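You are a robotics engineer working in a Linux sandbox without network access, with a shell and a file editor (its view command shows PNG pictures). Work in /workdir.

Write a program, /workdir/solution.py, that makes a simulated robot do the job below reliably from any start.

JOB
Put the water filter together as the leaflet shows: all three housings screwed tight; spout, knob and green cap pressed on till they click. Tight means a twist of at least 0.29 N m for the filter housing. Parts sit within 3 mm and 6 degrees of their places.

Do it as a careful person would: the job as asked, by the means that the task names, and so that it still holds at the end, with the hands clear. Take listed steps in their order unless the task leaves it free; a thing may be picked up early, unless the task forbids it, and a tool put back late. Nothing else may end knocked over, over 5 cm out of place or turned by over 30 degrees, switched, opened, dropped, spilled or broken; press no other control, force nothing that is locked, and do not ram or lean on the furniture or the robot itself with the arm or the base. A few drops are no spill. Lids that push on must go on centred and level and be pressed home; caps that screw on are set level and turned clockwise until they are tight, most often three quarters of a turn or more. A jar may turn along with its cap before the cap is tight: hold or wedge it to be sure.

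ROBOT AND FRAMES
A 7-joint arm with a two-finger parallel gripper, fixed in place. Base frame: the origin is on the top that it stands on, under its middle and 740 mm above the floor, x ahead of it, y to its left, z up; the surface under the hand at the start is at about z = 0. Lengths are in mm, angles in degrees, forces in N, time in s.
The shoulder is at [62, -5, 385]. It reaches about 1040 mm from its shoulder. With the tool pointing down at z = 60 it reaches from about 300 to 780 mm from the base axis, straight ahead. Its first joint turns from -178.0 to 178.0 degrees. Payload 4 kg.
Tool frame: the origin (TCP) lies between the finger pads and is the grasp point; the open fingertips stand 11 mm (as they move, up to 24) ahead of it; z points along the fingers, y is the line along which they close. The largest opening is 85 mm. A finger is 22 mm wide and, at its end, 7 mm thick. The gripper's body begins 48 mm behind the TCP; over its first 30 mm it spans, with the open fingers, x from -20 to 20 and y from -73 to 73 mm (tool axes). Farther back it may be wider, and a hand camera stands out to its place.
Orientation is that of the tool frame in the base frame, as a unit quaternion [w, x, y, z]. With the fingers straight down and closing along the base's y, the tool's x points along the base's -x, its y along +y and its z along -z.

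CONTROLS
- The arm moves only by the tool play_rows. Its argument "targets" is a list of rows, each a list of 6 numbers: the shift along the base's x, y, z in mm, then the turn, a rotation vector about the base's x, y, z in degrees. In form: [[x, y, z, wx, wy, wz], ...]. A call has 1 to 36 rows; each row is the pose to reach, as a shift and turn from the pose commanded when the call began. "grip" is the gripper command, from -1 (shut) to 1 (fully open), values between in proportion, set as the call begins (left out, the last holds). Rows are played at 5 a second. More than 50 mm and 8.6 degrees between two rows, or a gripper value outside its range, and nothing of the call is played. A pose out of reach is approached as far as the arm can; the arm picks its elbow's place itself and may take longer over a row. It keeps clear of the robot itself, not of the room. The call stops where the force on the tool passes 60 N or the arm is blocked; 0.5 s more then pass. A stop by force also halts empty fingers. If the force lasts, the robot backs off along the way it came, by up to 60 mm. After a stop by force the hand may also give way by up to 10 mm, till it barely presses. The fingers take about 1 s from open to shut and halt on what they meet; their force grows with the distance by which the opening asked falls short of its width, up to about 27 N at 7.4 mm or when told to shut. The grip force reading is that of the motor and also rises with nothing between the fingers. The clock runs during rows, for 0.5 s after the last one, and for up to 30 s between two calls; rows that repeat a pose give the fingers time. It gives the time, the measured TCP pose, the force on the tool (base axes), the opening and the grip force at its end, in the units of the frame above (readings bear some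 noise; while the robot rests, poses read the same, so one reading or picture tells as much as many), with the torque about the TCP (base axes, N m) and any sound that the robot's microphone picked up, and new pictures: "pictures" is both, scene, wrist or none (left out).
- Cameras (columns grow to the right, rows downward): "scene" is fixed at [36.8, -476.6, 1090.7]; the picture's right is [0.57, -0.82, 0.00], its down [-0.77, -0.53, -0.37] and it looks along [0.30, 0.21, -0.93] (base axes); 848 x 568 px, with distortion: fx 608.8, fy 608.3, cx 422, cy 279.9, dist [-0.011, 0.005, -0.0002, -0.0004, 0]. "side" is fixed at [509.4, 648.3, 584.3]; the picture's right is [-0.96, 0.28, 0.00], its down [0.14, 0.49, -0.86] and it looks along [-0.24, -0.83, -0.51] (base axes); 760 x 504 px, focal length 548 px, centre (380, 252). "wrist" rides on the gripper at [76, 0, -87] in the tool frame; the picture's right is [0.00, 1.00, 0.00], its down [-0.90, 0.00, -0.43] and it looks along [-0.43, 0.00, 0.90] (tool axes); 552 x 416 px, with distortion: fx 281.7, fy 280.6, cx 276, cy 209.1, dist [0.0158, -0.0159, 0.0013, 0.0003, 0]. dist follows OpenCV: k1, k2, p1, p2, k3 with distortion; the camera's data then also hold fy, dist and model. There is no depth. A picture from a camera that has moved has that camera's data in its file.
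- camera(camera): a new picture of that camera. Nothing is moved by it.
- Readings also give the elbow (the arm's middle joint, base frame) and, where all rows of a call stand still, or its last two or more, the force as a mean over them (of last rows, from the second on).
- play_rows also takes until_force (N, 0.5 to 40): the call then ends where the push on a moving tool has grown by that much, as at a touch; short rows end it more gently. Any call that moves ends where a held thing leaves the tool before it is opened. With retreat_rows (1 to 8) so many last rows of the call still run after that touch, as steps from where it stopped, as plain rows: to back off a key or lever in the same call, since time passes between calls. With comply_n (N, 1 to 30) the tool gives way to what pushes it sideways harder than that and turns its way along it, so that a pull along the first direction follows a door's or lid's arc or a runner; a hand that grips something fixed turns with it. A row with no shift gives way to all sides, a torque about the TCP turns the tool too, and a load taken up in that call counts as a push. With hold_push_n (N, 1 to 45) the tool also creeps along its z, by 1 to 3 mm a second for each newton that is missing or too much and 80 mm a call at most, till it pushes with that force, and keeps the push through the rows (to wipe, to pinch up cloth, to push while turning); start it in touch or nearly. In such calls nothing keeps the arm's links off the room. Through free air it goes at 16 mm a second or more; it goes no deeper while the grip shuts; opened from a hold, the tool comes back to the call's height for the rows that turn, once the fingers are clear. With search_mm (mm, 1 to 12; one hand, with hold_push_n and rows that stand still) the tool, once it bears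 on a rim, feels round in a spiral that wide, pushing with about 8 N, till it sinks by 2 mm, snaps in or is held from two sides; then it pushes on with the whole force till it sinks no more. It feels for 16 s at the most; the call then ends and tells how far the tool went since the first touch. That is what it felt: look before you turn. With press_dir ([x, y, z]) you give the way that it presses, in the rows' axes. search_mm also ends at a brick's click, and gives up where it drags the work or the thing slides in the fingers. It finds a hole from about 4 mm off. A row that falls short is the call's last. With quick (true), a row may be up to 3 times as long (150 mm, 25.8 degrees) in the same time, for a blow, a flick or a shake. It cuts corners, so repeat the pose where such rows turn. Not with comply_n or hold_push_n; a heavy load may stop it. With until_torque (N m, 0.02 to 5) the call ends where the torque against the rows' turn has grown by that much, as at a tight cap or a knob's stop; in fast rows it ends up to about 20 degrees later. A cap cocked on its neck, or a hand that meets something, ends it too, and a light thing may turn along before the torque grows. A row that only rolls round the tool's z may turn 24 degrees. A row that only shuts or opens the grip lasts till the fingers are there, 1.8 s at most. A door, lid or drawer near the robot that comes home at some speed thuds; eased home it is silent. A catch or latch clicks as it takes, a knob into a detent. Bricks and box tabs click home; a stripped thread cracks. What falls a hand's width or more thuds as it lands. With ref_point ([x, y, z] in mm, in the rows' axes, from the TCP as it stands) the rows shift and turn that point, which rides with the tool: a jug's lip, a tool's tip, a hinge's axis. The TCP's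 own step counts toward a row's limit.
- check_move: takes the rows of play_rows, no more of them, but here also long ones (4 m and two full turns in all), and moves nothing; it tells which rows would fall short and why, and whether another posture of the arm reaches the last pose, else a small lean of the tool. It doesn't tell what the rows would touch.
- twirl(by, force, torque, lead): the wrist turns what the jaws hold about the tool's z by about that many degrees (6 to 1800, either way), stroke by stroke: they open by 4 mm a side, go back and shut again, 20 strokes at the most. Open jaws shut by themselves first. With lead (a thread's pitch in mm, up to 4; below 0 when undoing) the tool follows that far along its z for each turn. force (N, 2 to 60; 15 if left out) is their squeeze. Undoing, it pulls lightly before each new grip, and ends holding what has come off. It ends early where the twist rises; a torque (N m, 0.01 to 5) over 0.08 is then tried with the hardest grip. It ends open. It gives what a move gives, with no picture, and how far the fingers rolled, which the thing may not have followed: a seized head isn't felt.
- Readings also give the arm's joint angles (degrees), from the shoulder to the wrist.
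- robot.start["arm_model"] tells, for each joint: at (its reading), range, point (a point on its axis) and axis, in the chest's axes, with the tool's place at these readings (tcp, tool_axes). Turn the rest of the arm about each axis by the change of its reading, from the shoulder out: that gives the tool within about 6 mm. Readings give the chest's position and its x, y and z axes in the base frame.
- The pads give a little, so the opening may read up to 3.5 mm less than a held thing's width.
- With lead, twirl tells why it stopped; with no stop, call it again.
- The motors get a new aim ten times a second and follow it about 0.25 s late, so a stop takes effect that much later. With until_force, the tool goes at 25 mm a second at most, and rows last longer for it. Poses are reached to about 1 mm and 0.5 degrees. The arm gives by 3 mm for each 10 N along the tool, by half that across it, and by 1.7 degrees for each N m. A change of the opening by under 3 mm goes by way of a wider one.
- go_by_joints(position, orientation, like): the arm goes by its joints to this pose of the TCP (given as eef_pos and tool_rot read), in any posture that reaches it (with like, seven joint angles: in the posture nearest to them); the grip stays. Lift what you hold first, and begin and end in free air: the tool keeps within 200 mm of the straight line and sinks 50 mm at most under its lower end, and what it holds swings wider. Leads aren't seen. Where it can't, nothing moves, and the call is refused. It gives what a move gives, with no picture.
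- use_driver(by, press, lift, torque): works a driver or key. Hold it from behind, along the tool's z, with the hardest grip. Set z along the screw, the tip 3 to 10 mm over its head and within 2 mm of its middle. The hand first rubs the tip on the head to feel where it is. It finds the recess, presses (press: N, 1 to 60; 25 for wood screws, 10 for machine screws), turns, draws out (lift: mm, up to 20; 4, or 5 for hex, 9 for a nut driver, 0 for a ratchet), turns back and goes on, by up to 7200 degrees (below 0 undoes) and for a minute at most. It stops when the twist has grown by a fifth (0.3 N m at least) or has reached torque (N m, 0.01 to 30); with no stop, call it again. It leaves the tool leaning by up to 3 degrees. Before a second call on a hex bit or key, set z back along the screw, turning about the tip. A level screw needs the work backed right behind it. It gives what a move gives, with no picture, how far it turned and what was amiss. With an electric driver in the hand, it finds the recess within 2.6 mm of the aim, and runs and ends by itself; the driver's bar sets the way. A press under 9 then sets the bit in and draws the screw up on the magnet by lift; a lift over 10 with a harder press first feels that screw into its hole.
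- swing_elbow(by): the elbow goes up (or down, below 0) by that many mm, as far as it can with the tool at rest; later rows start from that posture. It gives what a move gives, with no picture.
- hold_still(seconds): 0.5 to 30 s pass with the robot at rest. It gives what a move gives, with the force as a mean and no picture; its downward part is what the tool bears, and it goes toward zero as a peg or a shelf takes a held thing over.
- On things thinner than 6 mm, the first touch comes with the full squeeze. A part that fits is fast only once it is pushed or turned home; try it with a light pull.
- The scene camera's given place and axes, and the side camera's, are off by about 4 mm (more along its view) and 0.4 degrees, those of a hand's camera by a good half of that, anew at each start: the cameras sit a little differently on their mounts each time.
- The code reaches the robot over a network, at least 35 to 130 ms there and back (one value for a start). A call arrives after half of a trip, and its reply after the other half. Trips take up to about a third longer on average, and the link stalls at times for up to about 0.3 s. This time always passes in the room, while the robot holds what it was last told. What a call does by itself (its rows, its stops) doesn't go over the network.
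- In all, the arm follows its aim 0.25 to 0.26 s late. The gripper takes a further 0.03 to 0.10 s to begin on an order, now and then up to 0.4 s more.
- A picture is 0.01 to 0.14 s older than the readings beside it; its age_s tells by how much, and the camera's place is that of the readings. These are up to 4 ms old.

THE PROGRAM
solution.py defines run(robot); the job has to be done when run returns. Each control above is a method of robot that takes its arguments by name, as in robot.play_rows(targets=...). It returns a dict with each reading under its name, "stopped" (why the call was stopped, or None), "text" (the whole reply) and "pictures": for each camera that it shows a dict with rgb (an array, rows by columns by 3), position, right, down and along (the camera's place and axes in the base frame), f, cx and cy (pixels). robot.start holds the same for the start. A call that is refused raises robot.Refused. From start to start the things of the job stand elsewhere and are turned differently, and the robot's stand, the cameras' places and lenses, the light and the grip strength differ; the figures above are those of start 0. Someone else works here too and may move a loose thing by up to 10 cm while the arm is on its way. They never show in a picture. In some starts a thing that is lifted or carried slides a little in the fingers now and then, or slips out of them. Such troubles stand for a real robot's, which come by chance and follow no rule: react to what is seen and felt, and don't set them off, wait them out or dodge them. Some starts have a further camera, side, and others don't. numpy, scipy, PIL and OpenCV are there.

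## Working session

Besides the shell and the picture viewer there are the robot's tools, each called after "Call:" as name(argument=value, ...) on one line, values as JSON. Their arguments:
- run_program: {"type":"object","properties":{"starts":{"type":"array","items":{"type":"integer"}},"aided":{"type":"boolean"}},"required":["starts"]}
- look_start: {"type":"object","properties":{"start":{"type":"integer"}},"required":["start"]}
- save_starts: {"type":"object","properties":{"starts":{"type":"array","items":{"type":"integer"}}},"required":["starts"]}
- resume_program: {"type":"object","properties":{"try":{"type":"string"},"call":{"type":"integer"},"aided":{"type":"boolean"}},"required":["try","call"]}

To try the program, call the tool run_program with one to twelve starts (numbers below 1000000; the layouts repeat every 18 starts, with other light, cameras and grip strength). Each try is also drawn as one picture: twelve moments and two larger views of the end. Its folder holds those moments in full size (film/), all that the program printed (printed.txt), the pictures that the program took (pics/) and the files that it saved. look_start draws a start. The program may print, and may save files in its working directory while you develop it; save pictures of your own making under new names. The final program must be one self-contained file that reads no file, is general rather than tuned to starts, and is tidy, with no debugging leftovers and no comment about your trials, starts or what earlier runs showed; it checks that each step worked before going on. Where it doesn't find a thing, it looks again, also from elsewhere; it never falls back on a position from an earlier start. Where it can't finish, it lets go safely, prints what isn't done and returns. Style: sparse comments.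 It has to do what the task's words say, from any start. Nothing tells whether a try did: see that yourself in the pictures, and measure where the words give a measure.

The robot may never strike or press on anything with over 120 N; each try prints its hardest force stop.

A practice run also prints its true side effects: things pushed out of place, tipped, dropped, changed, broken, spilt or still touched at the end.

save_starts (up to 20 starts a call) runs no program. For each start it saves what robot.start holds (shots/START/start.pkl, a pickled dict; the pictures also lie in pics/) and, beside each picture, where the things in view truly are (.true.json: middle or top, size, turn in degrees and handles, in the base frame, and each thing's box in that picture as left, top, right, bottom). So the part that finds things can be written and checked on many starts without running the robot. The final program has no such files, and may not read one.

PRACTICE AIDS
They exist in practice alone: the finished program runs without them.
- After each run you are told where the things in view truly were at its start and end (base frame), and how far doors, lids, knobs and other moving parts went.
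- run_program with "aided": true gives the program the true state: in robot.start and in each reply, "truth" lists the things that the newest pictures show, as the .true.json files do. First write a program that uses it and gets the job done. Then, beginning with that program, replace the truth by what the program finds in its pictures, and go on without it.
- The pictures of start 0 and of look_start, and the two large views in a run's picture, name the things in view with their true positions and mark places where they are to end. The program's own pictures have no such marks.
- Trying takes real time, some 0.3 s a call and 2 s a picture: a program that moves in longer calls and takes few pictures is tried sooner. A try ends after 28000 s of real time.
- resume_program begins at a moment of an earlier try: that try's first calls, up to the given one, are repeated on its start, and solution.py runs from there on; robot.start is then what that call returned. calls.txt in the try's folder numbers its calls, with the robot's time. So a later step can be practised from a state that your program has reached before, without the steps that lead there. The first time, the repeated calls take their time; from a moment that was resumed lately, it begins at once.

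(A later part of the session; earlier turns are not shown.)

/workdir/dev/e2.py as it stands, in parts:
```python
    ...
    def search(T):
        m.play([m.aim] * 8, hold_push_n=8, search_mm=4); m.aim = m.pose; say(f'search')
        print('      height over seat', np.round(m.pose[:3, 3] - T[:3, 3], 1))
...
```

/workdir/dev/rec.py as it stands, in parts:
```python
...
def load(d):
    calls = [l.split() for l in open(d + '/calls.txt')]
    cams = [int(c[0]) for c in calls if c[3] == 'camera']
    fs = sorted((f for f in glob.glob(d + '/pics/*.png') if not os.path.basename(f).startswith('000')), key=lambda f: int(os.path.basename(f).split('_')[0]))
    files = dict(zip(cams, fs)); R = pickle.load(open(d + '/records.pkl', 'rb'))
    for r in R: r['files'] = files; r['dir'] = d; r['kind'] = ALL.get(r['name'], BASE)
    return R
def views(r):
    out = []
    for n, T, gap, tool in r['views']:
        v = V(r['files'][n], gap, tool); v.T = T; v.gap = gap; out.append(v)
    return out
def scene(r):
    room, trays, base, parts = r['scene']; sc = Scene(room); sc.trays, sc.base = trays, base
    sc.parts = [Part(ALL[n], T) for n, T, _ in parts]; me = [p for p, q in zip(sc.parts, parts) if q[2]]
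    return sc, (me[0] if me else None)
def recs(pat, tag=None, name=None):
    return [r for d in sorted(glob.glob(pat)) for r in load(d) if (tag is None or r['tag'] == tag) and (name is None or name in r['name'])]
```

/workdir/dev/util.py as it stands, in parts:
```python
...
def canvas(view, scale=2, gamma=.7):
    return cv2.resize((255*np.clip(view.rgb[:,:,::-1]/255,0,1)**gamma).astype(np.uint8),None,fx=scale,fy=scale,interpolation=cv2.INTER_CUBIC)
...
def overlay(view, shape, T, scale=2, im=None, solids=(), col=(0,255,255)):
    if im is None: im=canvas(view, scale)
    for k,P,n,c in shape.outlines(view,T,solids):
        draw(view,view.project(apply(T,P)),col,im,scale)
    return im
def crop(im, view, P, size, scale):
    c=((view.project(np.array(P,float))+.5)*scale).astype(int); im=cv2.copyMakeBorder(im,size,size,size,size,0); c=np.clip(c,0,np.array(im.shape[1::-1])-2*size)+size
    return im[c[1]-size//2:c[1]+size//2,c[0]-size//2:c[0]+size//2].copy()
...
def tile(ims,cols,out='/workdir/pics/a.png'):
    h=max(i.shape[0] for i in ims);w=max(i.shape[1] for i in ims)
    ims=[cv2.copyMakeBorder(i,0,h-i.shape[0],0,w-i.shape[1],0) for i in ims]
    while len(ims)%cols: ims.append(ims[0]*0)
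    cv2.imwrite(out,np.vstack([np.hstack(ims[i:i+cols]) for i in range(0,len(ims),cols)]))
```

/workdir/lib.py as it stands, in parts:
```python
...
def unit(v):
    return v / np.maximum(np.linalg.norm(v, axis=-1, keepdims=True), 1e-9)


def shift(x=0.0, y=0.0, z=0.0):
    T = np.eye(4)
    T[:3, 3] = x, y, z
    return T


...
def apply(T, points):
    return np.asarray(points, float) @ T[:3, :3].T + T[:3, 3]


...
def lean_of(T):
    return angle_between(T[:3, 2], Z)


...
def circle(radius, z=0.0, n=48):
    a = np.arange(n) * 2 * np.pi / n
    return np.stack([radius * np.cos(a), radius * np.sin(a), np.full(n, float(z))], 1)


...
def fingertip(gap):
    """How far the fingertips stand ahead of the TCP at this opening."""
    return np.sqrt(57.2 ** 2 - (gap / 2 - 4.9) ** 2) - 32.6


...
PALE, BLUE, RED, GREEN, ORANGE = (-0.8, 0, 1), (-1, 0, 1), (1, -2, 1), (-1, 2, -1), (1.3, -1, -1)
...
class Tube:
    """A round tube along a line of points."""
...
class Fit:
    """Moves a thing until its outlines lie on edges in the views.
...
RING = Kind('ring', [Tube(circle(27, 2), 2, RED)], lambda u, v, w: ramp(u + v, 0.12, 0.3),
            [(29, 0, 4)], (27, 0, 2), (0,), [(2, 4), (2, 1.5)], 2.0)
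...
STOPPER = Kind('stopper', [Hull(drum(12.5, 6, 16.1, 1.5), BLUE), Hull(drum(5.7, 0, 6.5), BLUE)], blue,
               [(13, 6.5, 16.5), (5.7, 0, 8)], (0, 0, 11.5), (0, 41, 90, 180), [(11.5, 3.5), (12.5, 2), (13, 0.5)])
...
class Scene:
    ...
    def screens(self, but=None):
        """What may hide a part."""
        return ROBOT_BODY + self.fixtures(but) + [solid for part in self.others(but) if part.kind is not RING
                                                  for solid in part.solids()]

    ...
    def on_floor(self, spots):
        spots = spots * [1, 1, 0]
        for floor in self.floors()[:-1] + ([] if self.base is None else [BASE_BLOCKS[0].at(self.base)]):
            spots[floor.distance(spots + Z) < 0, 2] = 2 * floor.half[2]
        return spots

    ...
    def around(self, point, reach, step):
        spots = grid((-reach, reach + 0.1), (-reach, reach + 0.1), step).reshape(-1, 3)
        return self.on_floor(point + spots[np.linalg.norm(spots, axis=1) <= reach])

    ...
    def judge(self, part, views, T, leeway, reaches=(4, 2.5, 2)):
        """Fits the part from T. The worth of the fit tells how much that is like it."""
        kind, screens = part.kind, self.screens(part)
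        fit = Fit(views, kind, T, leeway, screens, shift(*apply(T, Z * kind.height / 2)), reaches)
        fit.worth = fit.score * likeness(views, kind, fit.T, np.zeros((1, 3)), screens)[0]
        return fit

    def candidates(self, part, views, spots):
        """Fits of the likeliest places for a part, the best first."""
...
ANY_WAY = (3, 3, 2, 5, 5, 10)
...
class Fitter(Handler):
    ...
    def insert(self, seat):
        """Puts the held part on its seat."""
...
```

Call:
run_program(starts=[1808,1809,1817,1811,1815,1816], aided=true)

```text
start 1808: the program ran to its end; ended at 987 s after 326 calls; force stops 0; side effects: none; picture: runs/022_start1808/film.png
truly, at the start (base frame, mm): water filter base middle [291.0, -82.0, 29.0], turned 96.0 degrees; sealing ring middle [219.0, 326.0, 14.0], turned -90.0 degrees; sediment cartridge middle [378.0, 248.0, 50.0], turned -169.0 degrees; cartridge stopper middle [349.0, 298.0, 12.0], turned -13.0 degrees; sealing ring middle [219.0, 245.0, 14.0], turned -90.0 degrees; carbon cartridge middle [418.0, -180.0, 46.0], turned -10.0 degrees; cartridge stopper middle [291.0, 192.0, 12.0], turned 69.0 degrees; sealing ring middle [219.0, 164.0, 14.0], turned -90.0 degrees; mineral cartridge middle [588.0, 217.0, 46.0], turned 2.0 degrees; cartridge stopper middle [367.0, 146.0, 12.0], turned -49.0 degrees; filter housing middle [551.0, -431.0, 60.0], turned 17.0 degrees; filter housing middle [425.0, -379.0, 64.0], turned 25.0 degrees; filter housing middle [574.0, -517.0, 60.0], turned -171.0 degrees; filter spout middle [294.0, -410.0, 74.0], turned -88.0 degrees; flow knob middle [118.0, -267.0, 10.0], turned -141.0 degrees; vent cap middle [231.0, -486.0, 11.0], turned 177.0 degrees
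truly, at the end (base frame, mm): water filter base middle [320.0, -82.0, 29.0], turned 101.0 degrees; sealing ring middle [219.0, 326.0, 14.0], turned -90.0 degrees; sediment cartridge middle [378.0, 248.0, 50.0], turned -169.0 degrees; cartridge stopper middle [349.0, 298.0, 12.0], turned -13.0 degrees; sealing ring middle [219.0, 245.0, 14.0], turned -90.0 degrees; carbon cartridge middle [101.0, -486.0, 46.0], turned -40.0 degrees; cartridge stopper middle [291.0, 192.0, 12.0], turned 69.0 degrees; sealing ring middle [219.0, 164.0, 14.0], turned -90.0 degrees; mineral cartridge middle [588.0, 217.0, 46.0], turned 2.0 degrees; cartridge stopper middle [367.0, 146.0, 12.0], turned -49.0 degrees; filter housing middle [551.0, -431.0, 60.0], turned 17.0 degrees; filter housing middle [425.0, -379.0, 64.0], turned 25.0 degrees; filter housing middle [574.0, -517.0, 60.0], turned -171.0 degrees; filter spout middle [294.0, -410.0, 74.0], turned -88.0 degrees; flow knob middle [118.0, -267.0, 10.0], turned -141.0 degrees; vent cap middle [231.0, -486.0, 11.0], turned 177.0 degrees
Giving up, as the vent cap could not be fitted. Not fitted: vent cap, knob, ring, ring, ring, sediment cartridge, carbon cartridge, mineral cartridge, stopper, stopper, stopper, housing, housing, housing, spout 325 calls; 0 troubles

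start 1809: the program ran to its end; ended at 1361 s after 449 calls; force stops 0; side effects: none; picture: runs/022_start1809/film.png
truly, at the start (base frame, mm): water filter base middle [310.0, -31.0, 29.0], turned 58.0 degrees; sealing ring middle [219.0, 376.0, 14.0], turned -90.0 degrees; sediment cartridge middle [596.0, 335.0, 46.0], turned -51.0 degrees; cartridge stopper middle [382.0, 186.0, 12.0], turned -18.0 degrees; sealing ring middle [219.0, 295.0, 14.0], turned -90.0 degrees; carbon cartridge middle [368.0, 339.0, 50.0], turned -13.0 degrees; cartridge stopper middle [445.0, 204.0, 12.0], turned -57.0 degrees; sealing ring middle [219.0, 214.0, 14.0], turned -90.0 degrees; mineral cartridge middle [294.0, 326.0, 50.0], turned 98.0 degrees; cartridge stopper middle [443.0, 372.0, 12.0], turned 94.0 degrees; filter housing middle [422.0, -277.0, 64.0], turned -102.0 degrees; filter housing middle [214.0, -297.0, 64.0], turned 57.0 degrees; filter housing middle [358.0, -373.0, 64.0], turned 94.0 degrees; filter spout middle [300.0, -330.0, 74.0], turned -90.0 degrees; flow knob middle [247.0, -373.0, 14.0], turned -139.0 degrees; vent cap middle [74.0, -254.0, 7.0], turned -47.0 degrees
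truly, at the end (base frame, mm): water filter base middle [322.0, -33.0, 29.0], turned 58.0 degrees; sealing ring middle [263.0, -123.0, 42.0], turned -52.0 degrees; sediment cartridge middle [263.0, -123.0, 86.0], turned 168.0 degrees; cartridge stopper middle [307.0, -49.0, 133.0], turned -120.0 degrees; sealing ring middle [308.0, -49.0, 42.0], turned -160.0 degrees; carbon cartridge middle [308.0, -50.0, 86.0], turned -95.0 degrees; cartridge stopper middle [352.0, 23.0, 133.0], turned -70.0 degrees; sealing ring middle [352.0, 23.0, 42.0], turned -141.0 degrees; mineral cartridge middle [352.0, 23.0, 86.0], turned 87.0 degrees; cartridge stopper middle [263.0, -122.0, 133.0], turned 63.0 degrees; filter housing middle [262.0, -123.0, 103.0], turned -147.0 degrees; filter housing middle [352.0, 23.0, 103.0], turned 128.0 degrees; filter housing middle [307.0, -50.0, 103.0], turned 128.0 degrees; filter spout middle [385.0, 108.0, 111.0], turned 59.0 degrees; flow knob middle [425.0, 47.0, 51.0], turned -129.0 degrees; vent cap middle [334.0, -117.0, 47.0], turned -39.0 degrees
The water filter is put together. 449 calls; 0 troubles

start 1817: the program ran to its end; ended at 1510 s after 517 calls; force stops 0; side effects: none; picture: runs/022_start1817/film.png
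truly, at the start (base frame, mm): water filter base middle [282.0, -106.0, 29.0], turned -79.0 degrees; sealing ring middle [169.0, 326.0, 14.0], turned -90.0 degrees; sediment cartridge middle [351.0, 142.0, 50.0], turned 24.0 degrees; cartridge stopper middle [236.0, 277.0, 12.0], turned -117.0 degrees; sealing ring middle [169.0, 245.0, 14.0], turned -90.0 degrees; carbon cartridge middle [369.0, 303.0, 50.0], turned -7.0 degrees; cartridge stopper middle [472.0, 180.0, 8.0], turned 26.0 degrees; sealing ring middle [169.0, 164.0, 14.0], turned -90.0 degrees; mineral cartridge middle [61.0, 343.0, 46.0], turned 7.0 degrees; cartridge stopper middle [233.0, 329.0, 12.0], turned 31.0 degrees; filter housing middle [357.0, -380.0, 64.0], turned 19.0 degrees; filter housing middle [183.0, -619.0, 60.0], turned 152.0 degrees; filter housing middle [568.0, -368.0, 60.0], turned -178.0 degrees; filter spout middle [255.0, -405.0, 74.0], turned -90.0 degrees; flow knob middle [173.0, -353.0, 14.0], turned 92.0 degrees; vent cap middle [308.0, -487.0, 11.0], turned -88.0 degrees
truly, at the end (base frame, mm): water filter base middle [316.0, -104.0, 29.0], turned -83.0 degrees; sealing ring middle [318.0, -82.0, 42.0], turned 138.0 degrees; sediment cartridge middle [307.0, 5.0, 86.0], turned -59.0 degrees; cartridge stopper middle [329.0, -167.0, 133.0], turned 60.0 degrees; sealing ring middle [307.0, 4.0, 42.0], turned 127.0 degrees; carbon cartridge middle [318.0, -81.0, 86.0], turned -130.0 degrees; cartridge stopper middle [318.0, -82.0, 133.0], turned -77.0 degrees; sealing ring middle [328.0, -167.0, 42.0], turned -175.0 degrees; mineral cartridge middle [328.0, -167.0, 86.0], turned -86.0 degrees; cartridge stopper middle [306.0, 5.0, 133.0], turned -91.0 degrees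; filter housing middle [307.0, 4.0, 103.0], turned -38.0 degrees; filter housing middle [318.0, -82.0, 103.0], turned -118.0 degrees; filter housing middle [328.0, -167.0, 103.0], turned 179.0 degrees; filter spout middle [355.0, -254.0, 111.0], turned -83.0 degrees; flow knob middle [286.0, -231.0, 51.0], turned 139.0 degrees; vent cap middle [255.0, -46.0, 47.0], turned -51.0 degrees
The water filter is put together. 516 calls; 4 troubles

start 1811: the program ran to its end; ended at 1282 s after 422 calls; force stops 0; side effects: none; picture: runs/022_start1811/film.png
truly, at the start (base frame, mm): water filter base middle [331.0, -187.0, 29.0], turned -90.0 degrees; sealing ring middle [219.0, 226.0, 14.0], turned -90.0 degrees; sediment cartridge middle [336.0, 82.0, 50.0], turned -140.0 degrees; cartridge stopper middle [123.0, 233.0, 8.0], turned -32.0 degrees; sealing ring middle [219.0, 145.0, 14.0], turned -90.0 degrees; carbon cartridge middle [453.0, -197.0, 46.0], turned -114.0 degrees; cartridge stopper middle [368.0, 230.0, 12.0], turned 96.0 degrees; sealing ring middle [219.0, 64.0, 14.0], turned -90.0 degrees; mineral cartridge middle [547.0, 72.0, 46.0], turned -64.0 degrees; cartridge stopper middle [287.0, 180.0, 12.0], turned 60.0 degrees; filter housing middle [386.0, -475.0, 64.0], turned 49.0 degrees; filter housing middle [111.0, -338.0, 60.0], turned -111.0 degrees; filter housing middle [248.0, -611.0, 64.0], turned 102.0 degrees; filter spout middle [305.0, -505.0, 74.0], turned -90.0 degrees; flow knob middle [175.0, -691.0, 10.0], turned 88.0 degrees; vent cap middle [188.0, -482.0, 11.0], turned -168.0 degrees
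truly, at the end (base frame, mm): water filter base middle [330.0, -186.0, 29.0], turned -90.0 degrees; sealing ring middle [336.0, -78.0, 42.0], turned -168.0 degrees; sediment cartridge middle [335.0, -79.0, 86.0], turned -170.0 degrees; cartridge stopper middle [335.0, -164.0, 133.0], turned -42.0 degrees; sealing ring middle [334.0, -163.0, 42.0], turned -109.0 degrees; carbon cartridge middle [335.0, -164.0, 86.0], turned -113.0 degrees; cartridge stopper middle [335.0, -78.0, 133.0], turned 87.0 degrees; sealing ring middle [334.0, -251.0, 42.0], turned -130.0 degrees; mineral cartridge middle [334.0, -249.0, 86.0], turned -94.0 degrees; cartridge stopper middle [334.0, -250.0, 133.0], turned 20.0 degrees; filter housing middle [334.0, -250.0, 103.0], turned 86.0 degrees; filter housing middle [335.0, -78.0, 103.0], turned -103.0 degrees; filter housing middle [335.0, -164.0, 103.0], turned 112.0 degrees; filter spout middle [350.0, -340.0, 111.0], turned -90.0 degrees; flow knob middle [284.0, -308.0, 51.0], turned 112.0 degrees; vent cap middle [277.0, -121.0, 47.0], turned -158.0 degrees
The water filter is put together. 422 calls; 2 troubles

start 1815: the program ran to its end; ended at 1207 s after 423 calls; force stops 0; side effects: none; picture: runs/022_start1815/film.png
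truly, at the start (base frame, mm): water filter base middle [325.0, 384.0, 29.0], turned -91.0 degrees; sealing ring middle [219.0, 776.0, 14.0], turned -90.0 degrees; sediment cartridge middle [442.0, 490.0, 46.0], turned -121.0 degrees; cartridge stopper middle [299.0, 746.0, 12.0], turned 1.0 degrees; sealing ring middle [219.0, 695.0, 14.0], turned -90.0 degrees; carbon cartridge middle [375.0, 621.0, 50.0], turned -17.0 degrees; cartridge stopper middle [176.0, 384.0, 8.0], turned -166.0 degrees; sealing ring middle [219.0, 614.0, 14.0], turned -90.0 degrees; mineral cartridge middle [456.0, 742.0, 50.0], turned 5.0 degrees; cartridge stopper middle [292.0, 579.0, 13.0], turned -35.0 degrees; filter housing middle [425.0, 109.0, 64.0], turned -90.0 degrees; filter housing middle [462.0, -139.0, 60.0], turned 103.0 degrees; filter housing middle [294.0, -68.0, 64.0], turned 13.0 degrees; filter spout middle [305.0, 45.0, 74.0], turned -90.0 degrees; flow knob middle [143.0, 217.0, 10.0], turned -76.0 degrees; vent cap middle [358.0, 31.0, 11.0], turned -28.0 degrees
truly, at the end (base frame, mm): water filter base middle [326.0, 384.0, 29.0], turned -91.0 degrees; sealing ring middle [329.0, 320.0, 42.0], turned -51.0 degrees; sediment cartridge middle [331.0, 492.0, 86.0], turned -122.0 degrees; cartridge stopper middle [329.0, 320.0, 133.0], turned 39.0 degrees; sealing ring middle [330.0, 405.0, 42.0], turned -130.0 degrees; carbon cartridge middle [330.0, 406.0, 86.0], turned -77.0 degrees; cartridge stopper middle [332.0, 492.0, 133.0], turned -177.0 degrees; sealing ring middle [331.0, 491.0, 42.0], turned -120.0 degrees; mineral cartridge middle [329.0, 320.0, 86.0], turned 24.0 degrees; cartridge stopper middle [330.0, 407.0, 133.0], turned -76.0 degrees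; filter housing middle [332.0, 492.0, 103.0], turned -17.0 degrees; filter housing middle [330.0, 406.0, 103.0], turned 101.0 degrees; filter housing middle [329.0, 320.0, 103.0], turned 2.0 degrees; filter spout middle [344.0, 230.0, 111.0], turned -91.0 degrees; flow knob middle [278.0, 262.0, 51.0], turned -103.0 degrees; vent cap middle [273.0, 449.0, 47.0], turned -150.0 degrees
The water filter is put together. 422 calls; 1 troubles

start 1816: the program ran to its end; ended at 1314 s after 437 calls; force stops 0; side effects: none; picture: runs/022_start1816/film.png
truly, at the start (base frame, mm): water filter base middle [508.0, 12.0, 29.0], turned -142.0 degrees; sealing ring middle [704.0, 393.0, 14.0], turned -135.0 degrees; sediment cartridge middle [875.0, 162.0, 46.0], turned -176.0 degrees; cartridge stopper middle [653.0, 229.0, 12.0], turned 0.0 degrees; sealing ring middle [646.0, 336.0, 14.0], turned -135.0 degrees; carbon cartridge middle [726.0, 289.0, 50.0], turned 21.0 degrees; cartridge stopper middle [606.0, 485.0, 8.0], turned 95.0 degrees; sealing ring middle [589.0, 279.0, 14.0], turned -135.0 degrees; mineral cartridge middle [804.0, 217.0, 50.0], turned -60.0 degrees; cartridge stopper middle [371.0, 210.0, 8.0], turned 118.0 degrees; filter housing middle [378.0, -224.0, 64.0], turned -135.0 degrees; filter housing middle [410.0, -471.0, 60.0], turned -140.0 degrees; filter housing middle [77.0, -307.0, 60.0], turned 111.0 degrees; filter spout middle [247.0, -184.0, 74.0], turned -135.0 degrees; flow knob middle [337.0, -153.0, 14.0], turned 165.0 degrees; vent cap middle [380.0, 84.0, 7.0], turned 43.0 degrees
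truly, at the end (base frame, mm): water filter base middle [508.0, 12.0, 29.0], turned -142.0 degrees; sealing ring middle [459.0, -31.0, 42.0], turned -84.0 degrees; sediment cartridge middle [596.0, 75.0, 86.0], turned 132.0 degrees; cartridge stopper middle [460.0, -30.0, 133.0], turned 86.0 degrees; sealing ring middle [528.0, 21.0, 42.0], turned -111.0 degrees; carbon cartridge middle [528.0, 21.0, 86.0], turned -62.0 degrees; cartridge stopper middle [528.0, 22.0, 133.0], turned 0.0 degrees; sealing ring middle [597.0, 74.0, 42.0], turned -172.0 degrees; mineral cartridge middle [460.0, -30.0, 86.0], turned -156.0 degrees; cartridge stopper middle [595.0, 75.0, 133.0], turned 86.0 degrees; filter housing middle [596.0, 74.0, 103.0], turned -136.0 degrees; filter housing middle [528.0, 21.0, 103.0], turned -81.0 degrees; filter housing middle [460.0, -31.0, 103.0], turned 122.0 degrees; filter spout middle [399.0, -98.0, 111.0], turned -142.0 degrees; flow knob middle [383.0, -27.0, 51.0], turned -147.0 degrees; vent cap middle [527.0, 94.0, 47.0], turned 70.0 degrees
The water filter is put together. 437 calls; 1 troubles
```

```bash
cd /workdir; sed -i 's/if m\[1\] == .base. and float(m\[3\]) > .5: continue/if m[1] == "base" and float(m[3]) > .6: continue/' dev/short.py; python3 -m dev.short runs/022_start1808 | cut -c1-330 | head -12; grep -h "SLIDE\|slid \|shut" runs/022_start1809/log.txt runs/022_start1817/log.txt runs/022_start1808/log.txt | grep -A2 SLIDE | head -24| cut -c1-200;  python3 -m dev.sus runs/022_start1809 runs/022_start1817 runs/022_start1811 runs/022_start1815 runs/022_start1816 | grep -v "held\|twirl" | cut -c1-170
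```

```text
== runs/022_start1808
 survey 64.3 mount [-1.8 1.2 -1.3] [ 0.14 -0.13 0.29] bias [0.4 0.3 0.1] missing [];
VENT 23: MOVE carbon cartridge from lean 0 to 0 cost 2; hover .97; held .94; low3 -1.; inspect .97 w.91;
VENT 55: SLIDE [32. 0. 0.] cost 81 [-21. 46. 2. 128. 1. 20. 7.] tilt 165 [14.7350696]; hover .86; slid [25.8 -0.2 -0.6];
VENT 74: SLIDE [16. 0. 0.] cost 74 [-18. 47. 3. 125. 1. 23. 8.] tilt 165 [11.62008315]; hover .83; slid [ 6.7 0.3 -0.2];
VENT 94: SLIDE [12. 0. 0.] cost 72 [-17. 47. 3. 124. 2. 24. 9.] tilt 165 [10.67496278]; hover .87; slid [ 4.9 0.2 -0.4];
VENT 113: SLIDE [ 8. -8. 0.] cost 71 [-17. 47. 3. 124. 2. 24. 9.] tilt 165 [12.07275204]; hover .87; slid [ 2.1 -3. -0.];
VENT 131: SLIDE [8. 0. 0.] cost 70 [-21. 45. 1. 131. 0. 12. 3.] tilt 172 [26.52695644]; hover .87; slid [-0. 0.3 -0.3];
VENT 150: SLIDE [8. 0. 0.] cost 70 [-21. 45. 1. 131. 0. 12. 3.] tilt 172 [26.478224]; hover .85; slid [-0.5 -0. 0.1];
VENT 171: SLIDE [8. 0. 0.] cost 70 [-21. 45. 1. 131. 0. 12. 3.] tilt 172 [26.4585908]; hover .87; slid [-0.6 0. 0.6];
VENT 192: SLIDE [8. 0. 0.] cost 70 [-21. 45. 1. 131. 0. 12. 3.] tilt 172 [26.5130297]; hover .90; slid [ 0.6 -0.2 0.1];
VENT 212: SLIDE [8. 0. 0.] cost 70 [-21. 45. 1. 131. 0. 12. 3.] tilt 173 [26.46015357]; hover .88; slid [-0. -0.1 -0.1];
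   27 99.7 SLIDE [ 24. -12.   0.] cost 109 [-22.  45.  -6. 139.  -0.   2. 146.] tilt 173 [31.20508974] gap 85.3 F [ 0.7 -0.4  0.4] 
   37 125.3 shut gap 47.5 F [-0.1  0.1  0.4] 
   38 127.6 slid [14.1 -8.4 -0.2] gap 47.5 F [-11.4   4.    3.1] 
   48 159.9 SLIDE [ 8. -4.  0.] cost 98 [-36.  47. -13. 133.  -4.  12. 139.] tilt 165 [56.72442175] gap 58.6 F [ 0.4 -0.4 -0.2] 
   55 178.0 shut gap 46.7 F [-1.9 -0.7  0.4] 
   56 179.2 slid [ 1.5 -1.3  0.1] gap 46.7 F [-10.9   0.1   0.3] 
   66 211.6 SLIDE [8. 0. 0.] cost 97 [-35.  47. -13. 132.  -4.  12. 139.] tilt 165 [54.53498826] gap 58.8 F [1.  0.3 0. ] 
   75 234.8 shut gap 46.8 F [-1.3 -1.   0.4] 
   76 235.9 slid [ 2.9  0.4 -0.3] gap 46.8 F [-10.9  -2.3   0.6] 
--
   25 108.4 SLIDE [44.  0.  0.] cost 108 [-45.  47. -14. 136.  -3.   9. 139.] tilt 165 [24.62525898] gap 85.4 F [-0.4  0.9 -0.7] 
   32 132.2 shut gap 47.0 F [0.3 0.2 0.2] 
   33 135.8 slid [36.4  2.1 -0.4] gap 47.0 F [-11.9  -0.3   3.4] 
--
   60 189.7 SLIDE [32.  0.  0.] cost 81 [-21.  46.   2. 128.   1.  20.   7.] tilt 165 [14.7350696] gap 43.1 F [0.7 0.7 0.7] 
   67 201.8 shut gap 47.0 F [-0.3 -0.   0.2] 
   68 204.7 slid [25.8 -0.2 -0.6] gap 47.0 F [-8.1 -0.9 -0.5] 
   78 245.4 SLIDE [16.  0.  0.] cost 74 [-18.  47.   3. 125.   1.  23.   8.] tilt 165 [11.62008315] gap 58.8 F [ 0.3 -0.1  0.3] 
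   87 262.8 shut gap 47.3 F [ 0.  -0.1 -0.1] 
   88 264.6 slid [ 6.7  0.3 -0.2] gap 47.3 F [-11.4  -1.4  -0.2] 
   98 306.8 SLIDE [12.  0.  0.] cost 72 [-17.  47.   3. 124.   2.  24.   9.] tilt 165 [10.67496278] gap 58.6 F [ 0.2 -0.5  0.5] 
   106 321.6 shut gap 47.4 F [0.  0.5 0.1] 
   107 323.4 slid [ 4.9  0.2 -0.4] gap 47.4 F [-10.8  -3.3   2.8] 
   117 365.7 SLIDE [ 8. -8.  0.] cost 71 [-17.  47.   3. 124.   2.  24.   9.] tilt 165 [12.07275204] gap 58.8 F [ 0.1  0.3 -0.2] 
== runs/022_start1809
survey 58.9 mount [-2.1  0.8  1.6] [ 0.04  0.16 -0.15] bias [-0.4 -0.7 -0.2] missing []
   VENT  27 99.7 SLIDE [ 24. -12. 0.] cost 109 [-22. 45. -6. 139. -0. 2. 146.] tilt 173 [31.20508974] gap 85.3 F [ 0.7 -0.4 0.4]
   VENT  38 127.6 slid [14.1 -8.4 -0.2] gap 47.5 F [-11.4 4. 3.1]
   VENT  base base [42, 44] score 1.00 seen 2.0 p [1.6 1.4 0. 0. 0. 1.6] lean 0
   VENT  48 159.9 SLIDE [ 8. -4. 0.] cost 98 [-36. 47. -13. 133. -4. 12. 139.] tilt 165 [56.72442175] gap 58.6 F [ 0.4 -0.4 -0.2]
   VENT  56 179.2 slid [ 1.5 -1.3 0.1] gap 46.7 F [-10.9 0.1 0.3]
   VENT  66 211.6 SLIDE [8. 0. 0.] cost 97 [-35. 47. -13. 132. -4. 12. 139.] tilt 165 [54.53498826] gap 58.8 F [1. 0.3 0. ]
   VENT  76 235.9 slid [ 2.9 0.4 -0.3] gap 46.8 F [-10.9 -2.3 0.6]
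   VENT  99 285.1 lowered 3: [-0.4 -0.2 2.5] gap 18.0 F [-0.5 0.3 0.7] stop
   KNOB  125 342.0 lowered 3: [-0.1 0.8 10.5] gap 25.6 F [0.1 1. 0.2] stop
   KNOB  126 344.9 felt: [-0.2 -1.2 1.5] gap 25.6 F [-1.1 -1.5 5.2] stop
   RING  183 449.0 SLID [-1.1 -1. -1.8] gap 58.2 F [-0.7 0.1 -0.1]
   RING  187 456.8 lowered 3: [0.4 0.7 4.8] gap 58.2 F [ 0.4 -0.7 -0.4] stop
   RING  seated ring [190] score 0.78 seen 0.6 p [-0.4 0.3 1.2 -0.4 0.8 0. ] lean 1 err [-0.3 0.5 -4.8] true tilt 13
   HOUSI  base base [356, 358] score 0.88 seen 1.1 p [-0.5 3.3 0. 0. 0. -1.5] lean 0
   HOUSI  base base [415, 417] score 0.99 seen 0.8 p [0.4 2.6 0. 0. 0. 0.9] lean 0
   SPOUT  hover spout [424] score 0.73 seen 1.0 p [-0. -2.5 0. 0. 0. 0. ] lean 2 err [ 0.4 -1. -0.6] true tilt 3
   SPOUT  437 1335.7 SLID [-1.8 -2. 0.7] gap 10.1 F [-0.1 0.8 0.2]
The water filter is put together.
== runs/022_start1817
survey 58.0 mount [ 1.  -0.8  2.2] [0.04 0.01 0.2 ] bias [-0.2  0.6  0.1] missing []
   VENT  25 108.4 SLIDE [44. 0. 0.] cost 108 [-45. 47. -14. 136. -3. 9. 139.] tilt 165 [24.62525898] gap 85.4 F [-0.4 0.9 -0.7]
   VENT  33 135.8 slid [36.4 2.1 -0.4] gap 47.0 F [-11.9 -0.3 3.4]
   VENT  base base [37, 39] score 0.99 seen 2.0 p [-1.2 -1.3 0. 0. 0. -2.9] lean 0
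   KNOB  inspect knob [66, 69] score 0.40 seen 2.0 p [1.4 0.3 0. 0. 0. 0. ] lean 0 worth 0.29 err [-2.7 -0.9 0. ] true tilt 0
Trying again, as the knob is not where it was.
   RING  118 322.4 SLID [-0.4 2.6 -0.7] gap 57.6 F [-0.4 0.7 0.6]
   RING  124 336.3 lowered 3: [ 0.3 -0.3 4.2] gap 57.6 F [0.5 0.8 0.4] stop
   RING  seated ring [127] score 0.84 seen 0.6 p [-0.2 -0.2 0.5 0.8 1.4 0. ] lean 2 err [ 0.1 1.7 -6.5] true tilt 15
Trying again, as a part slipped out of the fingers.
Trying again, as the ring was missed.
Trying again, as the ring was missed.
   RING  267 661.2 SLID [-0.8 1.3 -2. ] gap 56.6 F [-0.2 -0.7 -0.7]
   RING  271 668.9 lowered 3: [0.7 0.3 3.9] gap 56.6 F [-0.4 -0.9 0.7] stop
   HOUSI  426 1014.7 lowered 4: [0.6 0.8 4.2] gap 57.6 F [0. 1. 0.2] stop
   SPOUT  509 1497.3 lowered 3: [-0.4 0.1 16.2] gap 10.0 F [-0.1 1.1 -0.8] stop
   SPOUT  510 1499.8 felt: [-0.2 1.6 0.2] gap 10.0 F [-0.9 0.8 2.4] stop
   SPOUT  511 1503.1 lowered 17: [-0.2 1.6 0.2] gap 10.0 F [-0.4 0.7 0.7] stop
The water filter is put together.
== runs/022_start1811
survey 61.1 mount [ 1.8 -0.3 -1.3] [ 0.06 -0.03 -0.03] bias [ 0.2 -0.7 -0.1] missing []
   KNOB  hover knob [55] score 0.28 seen 1.0 p [-3.2 -0.4 0. 0. 0. 0. ] lean 0 err [ 69.7 -17. 0. ] true tilt 0
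Trying again, as the knob is not where it was.
   RING  142 345.8 lowered 3: [0.2 0.2 4.2] gap 57.4 F [ 0.7 0.2 -0.9] stop
   HOUSI  350 918.1 SLID [ 1.2 -1.6 1.9] gap 57.6 F [-0.1 -0.3 -0.2]
The water filter is put together.
== runs/022_start1815
survey 61.5 mount [1.8 2.1 3.5] [ 0.04 -0.13  0.37] bias [ 0.4 -0.1 -0. ] missing []
   VENT  36 125.7 lowered 3: [-0.1 -0.1 7.1] gap 18.1 F [ 1.4 -0.7 0.8] stop
   VENT  37 132.0 felt: [-0.8 -1.7 -0.2] gap 18.1 F [-0.4 -2.2 6.9] stop
   VENT  38 135.0 lowered 17: [-0.6 -1.8 -0.5] gap 18.1 F [-1. -2.1 12.8]
Trying again, as the vent cap did not go on.
   Tryin  80 222.3 hole 0.42 0.06 gap 26.6 F [ 0.3 -0.5 0.1]
   VENT  ~ 98 play_rows None snap
   STOPP  288 629.4 lowered 12: [ 1.6 2.4 -0.2] gap 26.4 F [ 0.5 -1.2 11.7]
   STOPP  312 684.0 lowered 3: [-0.1 0.6 4.2] gap 25.7 F [0.1 0.3 0. ] stop
   STOPP  313 701.4 felt: [-1.1 1.2 -0.8] gap 25.7 F [-0.5 -0.3 7.8]
   SPOUT  ~ 417 play_rows None snap
The water filter is put together.
== runs/022_start1816
survey 67.7 mount [-0.1  0.9  2.8] [ 0.21 -0.09 -0.15] bias [ 0.4 -0.2 -0. ] missing []
   VENT  ~ 39 play_rows None snap
   RING  78 199.5 SLID [-0.6 0.5 -2.2] gap 57.2 F [ 0.3 0.2 -0.2]
   STOPP  inspect stopper [247, 249] score 0.86 seen 1.3 p [ 1. -1.6 -0.3 -0.4 -0.9 6.1] lean 42 worth 0.77 err [1.9 0.6 1.7] true tilt 0
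   STOPP  hover stopper [253] score 0.98 seen 0.7 p [ 0.3 0. 0. 0. 0. -0.3] lean 42 err [2.1 0.6 1.7] true tilt 0
   STOPP  267 613.0 lowered 3: [-0.2 -0.2 6.6] gap 25.6 F [ 0.4 -0.3 -0.5] stop
   STOPP  268 630.2 felt: [0.6 0. 5.9] gap 25.6 F [-0.2 0.3 8. ]
   STOPP  280 653.1 lowered 3: [ 0.7 -0.2 5.9] gap 25.6 F [-0.8 -0.3 0.4] stop
   STOPP  281 670.3 felt: [1.6 0.3 5.6] gap 25.6 F [-0.2 -0.3 7.9]
   STOPP  286 677.8 lowered 3: [-0.1 -0.4 6.1] gap 25.6 F [-0.4 -0.1 0.6] stop
   STOPP  287 694.9 felt: [ 1.5 -0.1 5.8] gap 25.6 F [-0.2 -0.3 8. ]
Trying again, as the stopper did not go on.
   HOUSI  362 955.6 SLID [1. 3.7 1.9] gap 57.4 F [-0.5 0. -0.5]
The water filter is put together.
```

```bash
cd /workdir && grep -h "twirl:" runs/022_*/log.txt | awk '{for(i=1;i<=NF;i++) if($i=="q4") printf "%s ", $(i+1)}'; echo; sed -n '/SLIDE \[8. 0. 0.\]/,+3p' runs/022_start1808/log.txt | head -4 | cut -c1-200; cat > /tmp/r.py <<'EOF'
import sys; sys.path.insert(0,'/workdir')
from dev.rec import *
import re
for d in sorted(glob.glob('runs/019_*') + glob.glob('runs/022_*')):
    R = load(d); L = open(d+'/log.txt').read()
    for r in R:
        if r['tag']=='held' and r['name']=='ring' and r['truth']:
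            n, _, gap, tool = r['views'][0]; ax = tool[:3,:3]; t = np.array(r['truth']['centre'])
            hx = unit(np.cross(ax[:,1], Z)); 
            e = lambda T: np.round([ (apply(T, Z*2)-t) @ a for a in (hx, ax[:,1], Z)], 1)
            m = re.search(r'held ring \[%d\].*?same ([\d.]+).*?\n(.*?\n)(?:.*?\n){0,4}?.*lowered 3: \[([^\]]*)\]' % n, L)
            print(d[-4:], n, 'tilt %2.0f' % (180-lean_of(tool)), 'prior', e(r['prior']), 'fit', e(r['T']), 'lean %.0f/%d' % (lean_of(r['T']), r['truth']['tilt']), '%.2f' % r['score'], m and (m[1], 'SLID' in m[2], m[3].split()[-1]))
EOF
python3 /tmp/r.py
```

```text
143.2 143.6 141.4 141.0 133.8 134.6 135.5 135.2 130.5 130.8 119.8 119.2 79.8 78.8 97.7 97.4 111.1 111.0 85.3 85.4 100.9 100.9 115.6 115.6 142.7 143.6 137.6 137.4 129.6 129.8 
   135 423.4 SLIDE [8. 0. 0.] cost 70 [-21.  45.   1. 131.   0.  12.   3.] tilt 172 [26.52695644] gap 58.9 F [-0.8 -0.4 -0.1] 
   hover neck [138] score 0.87 seen 1.0 p [-0.4  0.3  0.   0.   0.   0. ] lean 0 
   143 438.0 shut gap 46.9 F [ 0.1 -0.   0.1] 
   144 439.3 slid [-0.   0.3 -0.3] gap 46.9 F [-8.9 -1.3  2.2] 
1802 88 tilt  0 prior [ 0.2  0.7 -0.4] fit [ 0.9  0.8 -1. ] lean 2/2 0.81 ('0.70', False, '-0.2')
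1802 107 tilt  0 prior [ 1.3  0.2 -0.5] fit [ 1.4  0.3 -0.7] lean 3/3 0.90 ('0.62', False, '0.1')
1802 127 tilt  7 prior [ 0.1  0.4 -0.3] fit [ 0.9  0.4 -1. ] lean 1/1 0.88 ('0.73', False, '0.')
1804 80 tilt  8 prior [-0.8 -0.8  0.3] fit [ 0.6 -0.9 -0.7] lean 2/2 0.87 ('0.65', False, '-0.1')
1804 101 tilt 15 prior [ 0.5 -0.9 -0.6] fit [ 1.2 -0.9 -0.6] lean 3/3 0.94 ('0.50', False, '0.4')
1804 118 tilt 15 prior [ 0.3 -0.2 -0.4] fit [ 1.2 -0.4 -1.2] lean 3/3 0.91 ('0.44', True, '4.2')
1804 120 tilt 13 prior [ 1.  -0.1 -1.3] fit [ 1.  -0.1 -1.3] lean 0/1 0.92 ('0.92', False, '4.2')
1806 167 tilt  0 prior [1.2 0.  0.3] fit [ 2.3  0.2 -1.5] lean 0/1 0.90 ('0.64', False, '0.9')
1806 185 tilt  0 prior [ 0.7  0.3 -2.2] fit [ 1.9  0.5 -2. ] lean 4/4 0.88 ('0.32', False, '-0.6')
1806 205 tilt  0 prior [ 0.3  0.3 -0.5] fit [ 1.5  0.3 -1.2] lean 3/3 0.89 ('0.52', False, '-0.9')
1808 82 tilt  0 prior [-0.5  0.7 -1.9] fit [ 1.1  0.6 -2.5] lean 4/4 0.88 ('0.36', True, '0.3')
1808 84 tilt  4 prior [ 1.   0.2 -2.3] fit [ 1.   0.3 -2.3] lean 0/1 0.95 ('0.93', False, '0.3')
1808 105 tilt  7 prior [-0.   0.3 -1. ] fit [ 0.8  0.2 -1.4] lean 1/1 0.87 ('0.73', False, '0.2')
1808 128 tilt 15 prior [-0.4  0.3 -0.4] fit [ 1.2  0.1 -0.7] lean 4/4 0.85 ('0.30', True, '0.9')
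1808 130 tilt 13 prior [ 1.6  0.4 -1.1] fit [ 2.   0.4 -1.4] lean 0/0 0.85 ('0.84', False, '0.9')
1809 106 tilt 15 prior [ 2.8 -0.7  0.1] fit [ 1.8 -0.5 -0.9] lean 3/3 0.90 ('0.30', True, '4.')
1809 108 tilt 15 prior [ 2.1 -1.  -1.6] fit [ 2.1 -1.1 -1.7] lean 0/0 0.94 ('0.94', False, '4.')
1809 127 tilt  8 prior [-0.2 -0.5 -0.9] fit [ 1.2 -0.3 -1.5] lean 3/3 0.82 ('0.44', True, '4.')
1809 129 tilt  9 prior [ 1.1 -0.5 -1.1] fit [ 1.5 -0.5 -1.6] lean 1/0 0.86 ('0.83', False, '4.')
1809 150 tilt  8 prior [ 0.1 -0.3 -2.7] fit [ 1.2 -0.4 -1.8] lean 3/4 0.81 ('0.26', True, '3.9')
1809 152 tilt  7 prior [ 1.  -0.8 -1.7] fit [ 1.1 -0.7 -1.8] lean 1/0 0.84 ('0.82', False, '3.9')
1810 88 tilt  0 prior [ 1.4 -0.9  0.3] fit [ 1.3 -0.8 -1.8] lean 3/3 0.88 ('0.46', True, '3.7')
1810 90 tilt  2 prior [ 1.2  0.5 -1.6] fit [ 0.9  0.3 -1.7] lean 0/1 0.88 ('0.88', False, '3.7')
1810 112 tilt  7 prior [-0.1  0.7 -0.2] fit [ 1.4  0.7 -0.6] lean 1/1 0.80 ('0.52', False, '0.4')
1810 134 tilt 15 prior [0.4 0.3 0.5] fit [ 0.7  0.2 -0.4] lean 0/0 0.79 ('0.69', False, '-0.5')
1811 85 tilt  7 prior [ 0.9 -0.2 -0.7] fit [ 2.  -0.1 -2. ] lean 1/1 0.88 ('0.65', False, '0.2')
1811 103 tilt  8 prior [ 0.7 -0.4  0.4] fit [ 1.7 -0.4 -1.5] lean 1/1 0.86 ('0.76', False, '0.3')
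1811 123 tilt 23 prior [ 1.8 -0.5  0.4] fit [ 2.1 -0.5 -0.2] lean 2/2 0.90 ('0.59', False, '0.5')
1812 75 tilt  0 prior [ 0.5 -1.4 -1. ] fit [ 1.2 -1.  -2.5] lean 3/3 0.85 ('0.49', True, '3.2')
1812 77 tilt  2 prior [ 0.7 -0.3 -2. ] fit [ 0.6 -0.3 -1.6] lean 1/1 0.94 ('0.87', False, '3.2')
1812 94 tilt  7 prior [ 0.2 -1.  -0.4] fit [ 0.7 -0.8 -1.2] lean 1/1 0.84 ('0.73', False, '0.')
1812 112 tilt 15 prior [ 1.2 -0.9  0.5] fit [ 1.3 -0.7 -0.5] lean 0/0 0.85 ('0.73', False, '-0.3')
1809 144 tilt 15 prior [ 2.  -1.  -0.6] fit [ 2.5 -0.6 -1.2] lean 3/3 0.90 ('0.43', False, '0.8')
1809 165 tilt  7 prior [ 0.2 -1.5  0.5] fit [ 1.1 -1.2 -0.5] lean 1/1 0.87 ('0.60', False, '0.5')
1809 183 tilt  8 prior [-0.5 -0.5 -0.6] fit [ 0.9 -0.2 -2.4] lean 1/1 0.85 ('0.61', True, '4.8')
1809 185 tilt  7 prior [ 0.6  0.1 -2.2] fit [ 0.8  0.2 -2.3] lean 1/0 0.89 ('0.87', False, '4.8')
1811 102 tilt  7 prior [ 0.  -0.7 -1.3] fit [ 1.2 -0.8 -1.6] lean 1/2 0.88 ('0.61', False, '-0.3')
1811 121 tilt  8 prior [ 0.7 -0.5 -0.3] fit [ 1.8 -0.5 -2. ] lean 1/1 0.84 ('0.75', False, '-0.1')
1811 139 tilt 22 prior [ 1.1 -0.3 -0.7] fit [ 1.6 -0.5 -0.8] lean 2/2 0.94 ('0.43', False, '4.2')
1815 141 tilt  0 prior [ 0.   0.1 -0.4] fit [ 1.3 -0.2 -1. ] lean 1/1 0.87 ('0.65', False, '-0.1')
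1815 158 tilt  0 prior [ 0.4 -0.  -0.3] fit [ 1.5 -0.3 -1. ] lean 1/1 0.86 ('0.64', False, '0.2')
1815 180 tilt 15 prior [-0.5 -0.3 -0.4] fit [ 0.4 -0.5 -2. ] lean 1/0 0.99 ('0.66', False, '0.2')
1816 78 tilt  0 prior [1.  0.1 0.6] fit [ 1.7 -0.1 -1.6] lean 2/1 0.83 ('0.63', True, '-0.1')
1816 80 tilt  2 prior [ 2.1 -0.3 -1.9] fit [ 2.1 -0.3 -1.8] lean 1/1 0.85 ('0.83', False, '-0.1')
1816 99 tilt  0 prior [ 0.3 -0.5 -1.6] fit [ 1.5 -0.7 -1.6] lean 2/2 0.94 ('0.56', False, '-0.2')
1816 119 tilt  7 prior [-1.2 -0.3 -1.2] fit [-0.1 -0.3 -2. ] lean 3/3 0.99 ('0.53', False, '0.4')
1817 118 tilt 22 prior [-0.8  0.1 -0.6] fit [ 1.7 -0.2 -1.3] lean 5/4 0.96 ('0.29', True, '4.2')
1817 120 tilt 20 prior [ 2.3 -1.  -1.5] fit [ 2.1 -0.9 -1.5] lean 0/1 0.95 ('0.95', False, '4.2')
1817 146 tilt 15 prior [-0.4 -0.  -0.3] fit [ 0.5 -0.4 -0.6] lean 3/4 0.85 ('0.37', False, '-0.4')
1817 267 tilt 15 prior [-0.5  0.4  1.3] fit [ 1.   0.3 -0.7] lean 1/1 0.88 ('0.63', True, '3.9')
1817 269 tilt 15 prior [ 1.3 -0.1 -0.5] fit [ 1.7 -0.2 -0.8] lean 1/0 0.88 ('0.87', False, '3.9')
```

```bash
cd /workdir && sed -n 1,40p runs/022_start1815/log.txt | cut -c1-210 | sed 's/  */ /g'; python3 -m dev.short runs/022_start1817 | sed -n 5,14p | cut -c1-400
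```

```text
survey 61.5 mount [1.8 2.1 3.5] [ 0.04 -0.13 0.37] bias [ 0.4 -0.1 -0. ] missing []
VENT CAP 21 61.5
 hover vent cap [25] score 0.97 seen 1.0 p [ 0.3 -0.4 0. 0. 0. 0. ] lean 0 err [ 0.2 -0.3 0.2] true tilt 0
 29 111.4 shut gap 17.7 F [-0.5 -0.4 0.5] 
 held vent cap [34] score 0.80 seen 1.0 p [-1. -0.1 0.2 0. 0. 0. ] lean 0 same 0.60 err [-0.6 -0.1 -0.9] true tilt 1
 base base [34] score 0.82 seen 0.4 p [-0.3 -0.5 0. 0. 0. 0.1] lean 0 
 36 125.7 lowered 3: [-0.1 -0.1 7.1] gap 18.1 F [ 1.4 -0.7 0.8] stop
 ~ 37 play_rows stopped in row 8: it sank and bears again, or is held from two sides; the commanded pose is now the measured one 
 37 132.0 felt: [-0.8 -1.7 -0.2] gap 18.1 F [-0.4 -2.2 6.9] stop
 38 135.0 lowered 17: [-0.6 -1.8 -0.5] gap 18.1 F [-1. -2.1 12.8] 
 held vent cap [41] score 0.83 seen 1.0 p [-1. -0.1 0.2 0. 0. 0. ] lean 0 same 0.62 err [-0.4 0.2 -1. ] true tilt 1
 base base [43, 45] score 0.98 seen 2.0 p [ 0.1 -0.1 0. 0. 0. 0. ] lean 0 
 held vent cap [47] score 0.63 seen 1.0 p [-0.9 0. 0.3 0. 0. 0. ] lean 0 same 0.49 err [ 0.3 0.1 -0. ] true tilt 1
 50 161.3 lowered 3: [-0.7 -0.1 0.6] gap 18.1 F [-1.3 -0.4 0.4] stop
 51 164.5 lowered 20: [-0.4 0.3 -0.7] gap 18.1 F [-2.2 -3.3 12.6] 
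 held vent cap [54] score 0.71 seen 1.0 p [-0.9 0.1 0.2 0. 0. 0. ] lean 0 same 0.55 err [-0.3 0.9 -0.5] true tilt 1
 base base [54] score 0.63 seen 0.5 p [ 0. 1.8 0. 0. 0. -0.6] lean 0 
 base base [57, 59] score 0.98 seen 2.0 p [-0. -0. 0. 0. 0. 0.] lean 0 
 held vent cap [61] score 0.65 seen 1.0 p [-0.9 0.1 0.3 0. 0. 0. ] lean 0 same 0.47 err [ 0. 0.6 -0.2] true tilt 1
 63 193.0 lowered 3: [-0.6 -0.1 0.8] gap 18.1 F [-0.6 -1.3 2.1] 
 64 195.7 lowered 23: [-0.8 -0.1 -0.4] gap 18.1 F [-3.2 -3.8 14.1] 
Trying again, as the vent cap did not go on.
 held vent cap [68] score 0.48 seen 1.0 p [0.8 0.1 0.5 0. 0. 0. ] lean 0 same 0.33 err [ 0.3 0.5 -0.6] true tilt 1
 69 204.8 lowered 3: [-0.6 0. -0.3] gap 18.1 F [0.1 0.3 0.6] stop
 inspect vent cap [73, 75, 77, 80] score 0.90 seen 4.0 p [2.4 1.6 0. 0. 0. 0. ] lean 0 worth 0.86 err [0. 0.3 0.2] true tilt 0
 80 222.3 hole 0.42 0.06 gap 26.6 F [ 0.3 -0.5 0.1] 
VENT CAP 80 222.3
 hover vent cap [83] score 0.92 seen 1.0 p [-0.4 -0.1 0. 0. 0. 0. ] lean 0 err [-0.3 0.2 0.2] true tilt 0
 88 237.0 shut gap 17.9 F [0.2 0.1 0.2] 
 held vent cap [92] score 0.74 seen 1.0 p [ 0.4 -0.1 -0.1 0. 0. 0. ] lean 0 same 0.72 err [-0.6 0.3 0.1] true tilt 0
 base base [92] score 0.87 seen 0.5 p [-0.5 -0.4 0. 0. 0. 0.1] lean 0 
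 97 255.6 lowered 3: [0. 0.2 1.1] gap 17.9 F [-0.6 -0.1 0.6] stop
 ~ 98 play_rows None snap
 98 258.9 lowered 17: [-0.4 -0.1 0. ] gap 17.9 F [-2.5 -6.7 15.2] 
 seated vent cap [101] score 0.98 seen 1.0 p [ 0.1 -0. 0.2 0. 0. 0. ] lean 0 err [0.1 0.3 0.4] true tilt 0
KNOB 101 261.7
 inspect knob [103, 106] score 0.92 seen 2.0 p [-0. -0.5 0.7 -0.6 1.1 -3.8] lean 1 worth 0.80 err [-0.6 -0.1 0.7] true tilt 0
 hover knob [110] score 0.93 seen 1.0 p [-0.1 -0.4 0. 0. 0. 0. ] lean 1 err [-0.7 -0.4 0.7] true tilt 0
 114 284.0 shut gap 25.1 F [0. 0.1 0.1] 
 held knob [118] score 0.87 seen 0.8 p [ 0.7 -0.1 -1. 0. 0. 0. ] lean 0 same 0.81 err [0.5 0.4 0.7] true tilt 1
KNOB 64: inspect .40 w.29 e2.7; ! the knob is not where it was.;
KNOB 70: again .69 w.49; inspect .69 w.56;
KNOB 80: inspect .73 w.61; hover .78; held .80; ~ snap; low3 0.7; low17 0.7; seated .88;
RING 102: hover .85; held .96; SLID [-0.4 2.6 -0.7]; held .95 e2.1; low3 4.2; seated .84 L2/15 e6.5;
RING 127: hover .93; held .85; low3 -0.4; seated .98;
RING 151: hover .92; ~the held thing left the tool; ! a part slipped out of the fingers.;
RING 163: again .00 w.91; inspect .94 w.90;
RING 186: hover .69; ! the ring was missed.;
RING 195: again .00 w.91; inspect .96 w.93;
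RING 222: hover .67; ! the ring was missed.;
```

```bash
cd /workdir && cat > /tmp/r2.py <<'EOF'
import sys; sys.path.insert(0,'/workdir')
from dev.rec import *
R = [r for r in recs('runs/019_*','held','ring') + recs('runs/022_*','held','ring') if r['truth']]
for rad in (27, 26.65, 26.4):
    RING.pieces[0] = Tube(circle(rad, 2), 2, RED); E=[]
    for r in R:
        v = views(r)[0]; tool = v.tool; pads = tool @ shift(z=fingertip(58) - 8); t = np.array(r['truth']['centre']); hx = unit(np.cross(tool[:3,1], Z))
        f = Fit([v], RING, r['prior'], (2, 0.4, 1, 3, 4), axes=pads, reaches=(12, 8, 5, 3, 2))
        E.append([(apply(f.T, Z*2)-t) @ a for a in (hx, tool[:3,1], Z)] + [f.score])
    print(rad, np.mean(E,0).round(2), np.std(E,0).round(2))
ims=[]
for r in recs('runs/022_start1816','inspect','stopper'):
    if lean_of(r['T'])>20:
        sc, part = scene(r); vs = views(r); print(lean_of(r['prior']), r['truth'])
        up = shift(*r['truth']['centre'][:2], 0); up = shift(*sc.on_floor(up[None,:3,3])[0])
        f = sc.judge(part, vs, up, (3,3,0)); g = sc.judge(part, vs, r['T'], ANY_WAY); print(f.score, f.worth, f.seen, g.score, g.worth, g.seen)
        print([(round(c.worth,2), round(lean_of(c.T))) for c in sc.candidates(part, vs, sc.around(part.middle, 20, 2))])
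        for v in vs:
            ims.append(crop(canvas(v,4), v, r['truth']['centre'], 240, 4))
            for T in (r['T'], f.T): ims.append(crop(overlay(v, STOPPER, T, 4, solids=sc.screens(part)), v, r['truth']['centre'], 240, 4))
tile(ims, 6)
EOF
python3 /tmp/r2.py
```

```text
27 [ 1.17 -0.25 -1.19  0.86] [0.56 0.49 0.62 0.05]
26.65 [ 0.51 -0.24 -0.57  0.88] [0.54 0.49 0.55 0.04]
26.4 [ 0.   -0.23 -0.08  0.87] [0.55 0.49 0.52 0.05]
41.323996089126574 {'name': 'cartridge stopper', 'centre': [653.0, 229.0, 12.0], 'size': [26.0, 26.0, 16.0], 'yaw': 0.0, 'tilt': 0, 'foot_top_z': [4.0, 21.0]}
0.8290418372335737 0.7412271997150954 1.2835820703942975 0.870102158260718 0.7786164106207035 1.2835820703942975
[(np.float64(0.77), 42), (np.float64(0.75), 0), (np.float64(0.74), 42), (np.float64(0.69), 41), (np.float64(0.63), 37), (np.float64(0.61), 42), (np.float64(0.61), 41), (np.float64(0.6), 41), (np.float64(0.55), 38), (np.float64(0.04), 0), (np.float64(0.01), 0)]
0.2292115802576258 {'name': 'cartridge stopper', 'centre': [376.0, 211.0, 9.0], 'size': [26.0, 26.0, 16.0], 'yaw': 97.0, 'tilt': 41, 'foot_top_z': [-7.0, 26.0]}
0.45762521756696034 0.38779037846211767 2.819413379656699 0.850738322652772 0.7794914094298022 3.1119208659025963
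[(np.float64(0.79), 42), (np.float64(0.78), 41), (np.float64(0.78), 42), (np.float64(0.61), 37), (np.float64(0.46), 38), (np.float64(0.46), 41), (np.float64(0.42), 41), (np.float64(0.37), 0), (np.float64(0.37), 0), (np.float64(0.33), 37)]
```

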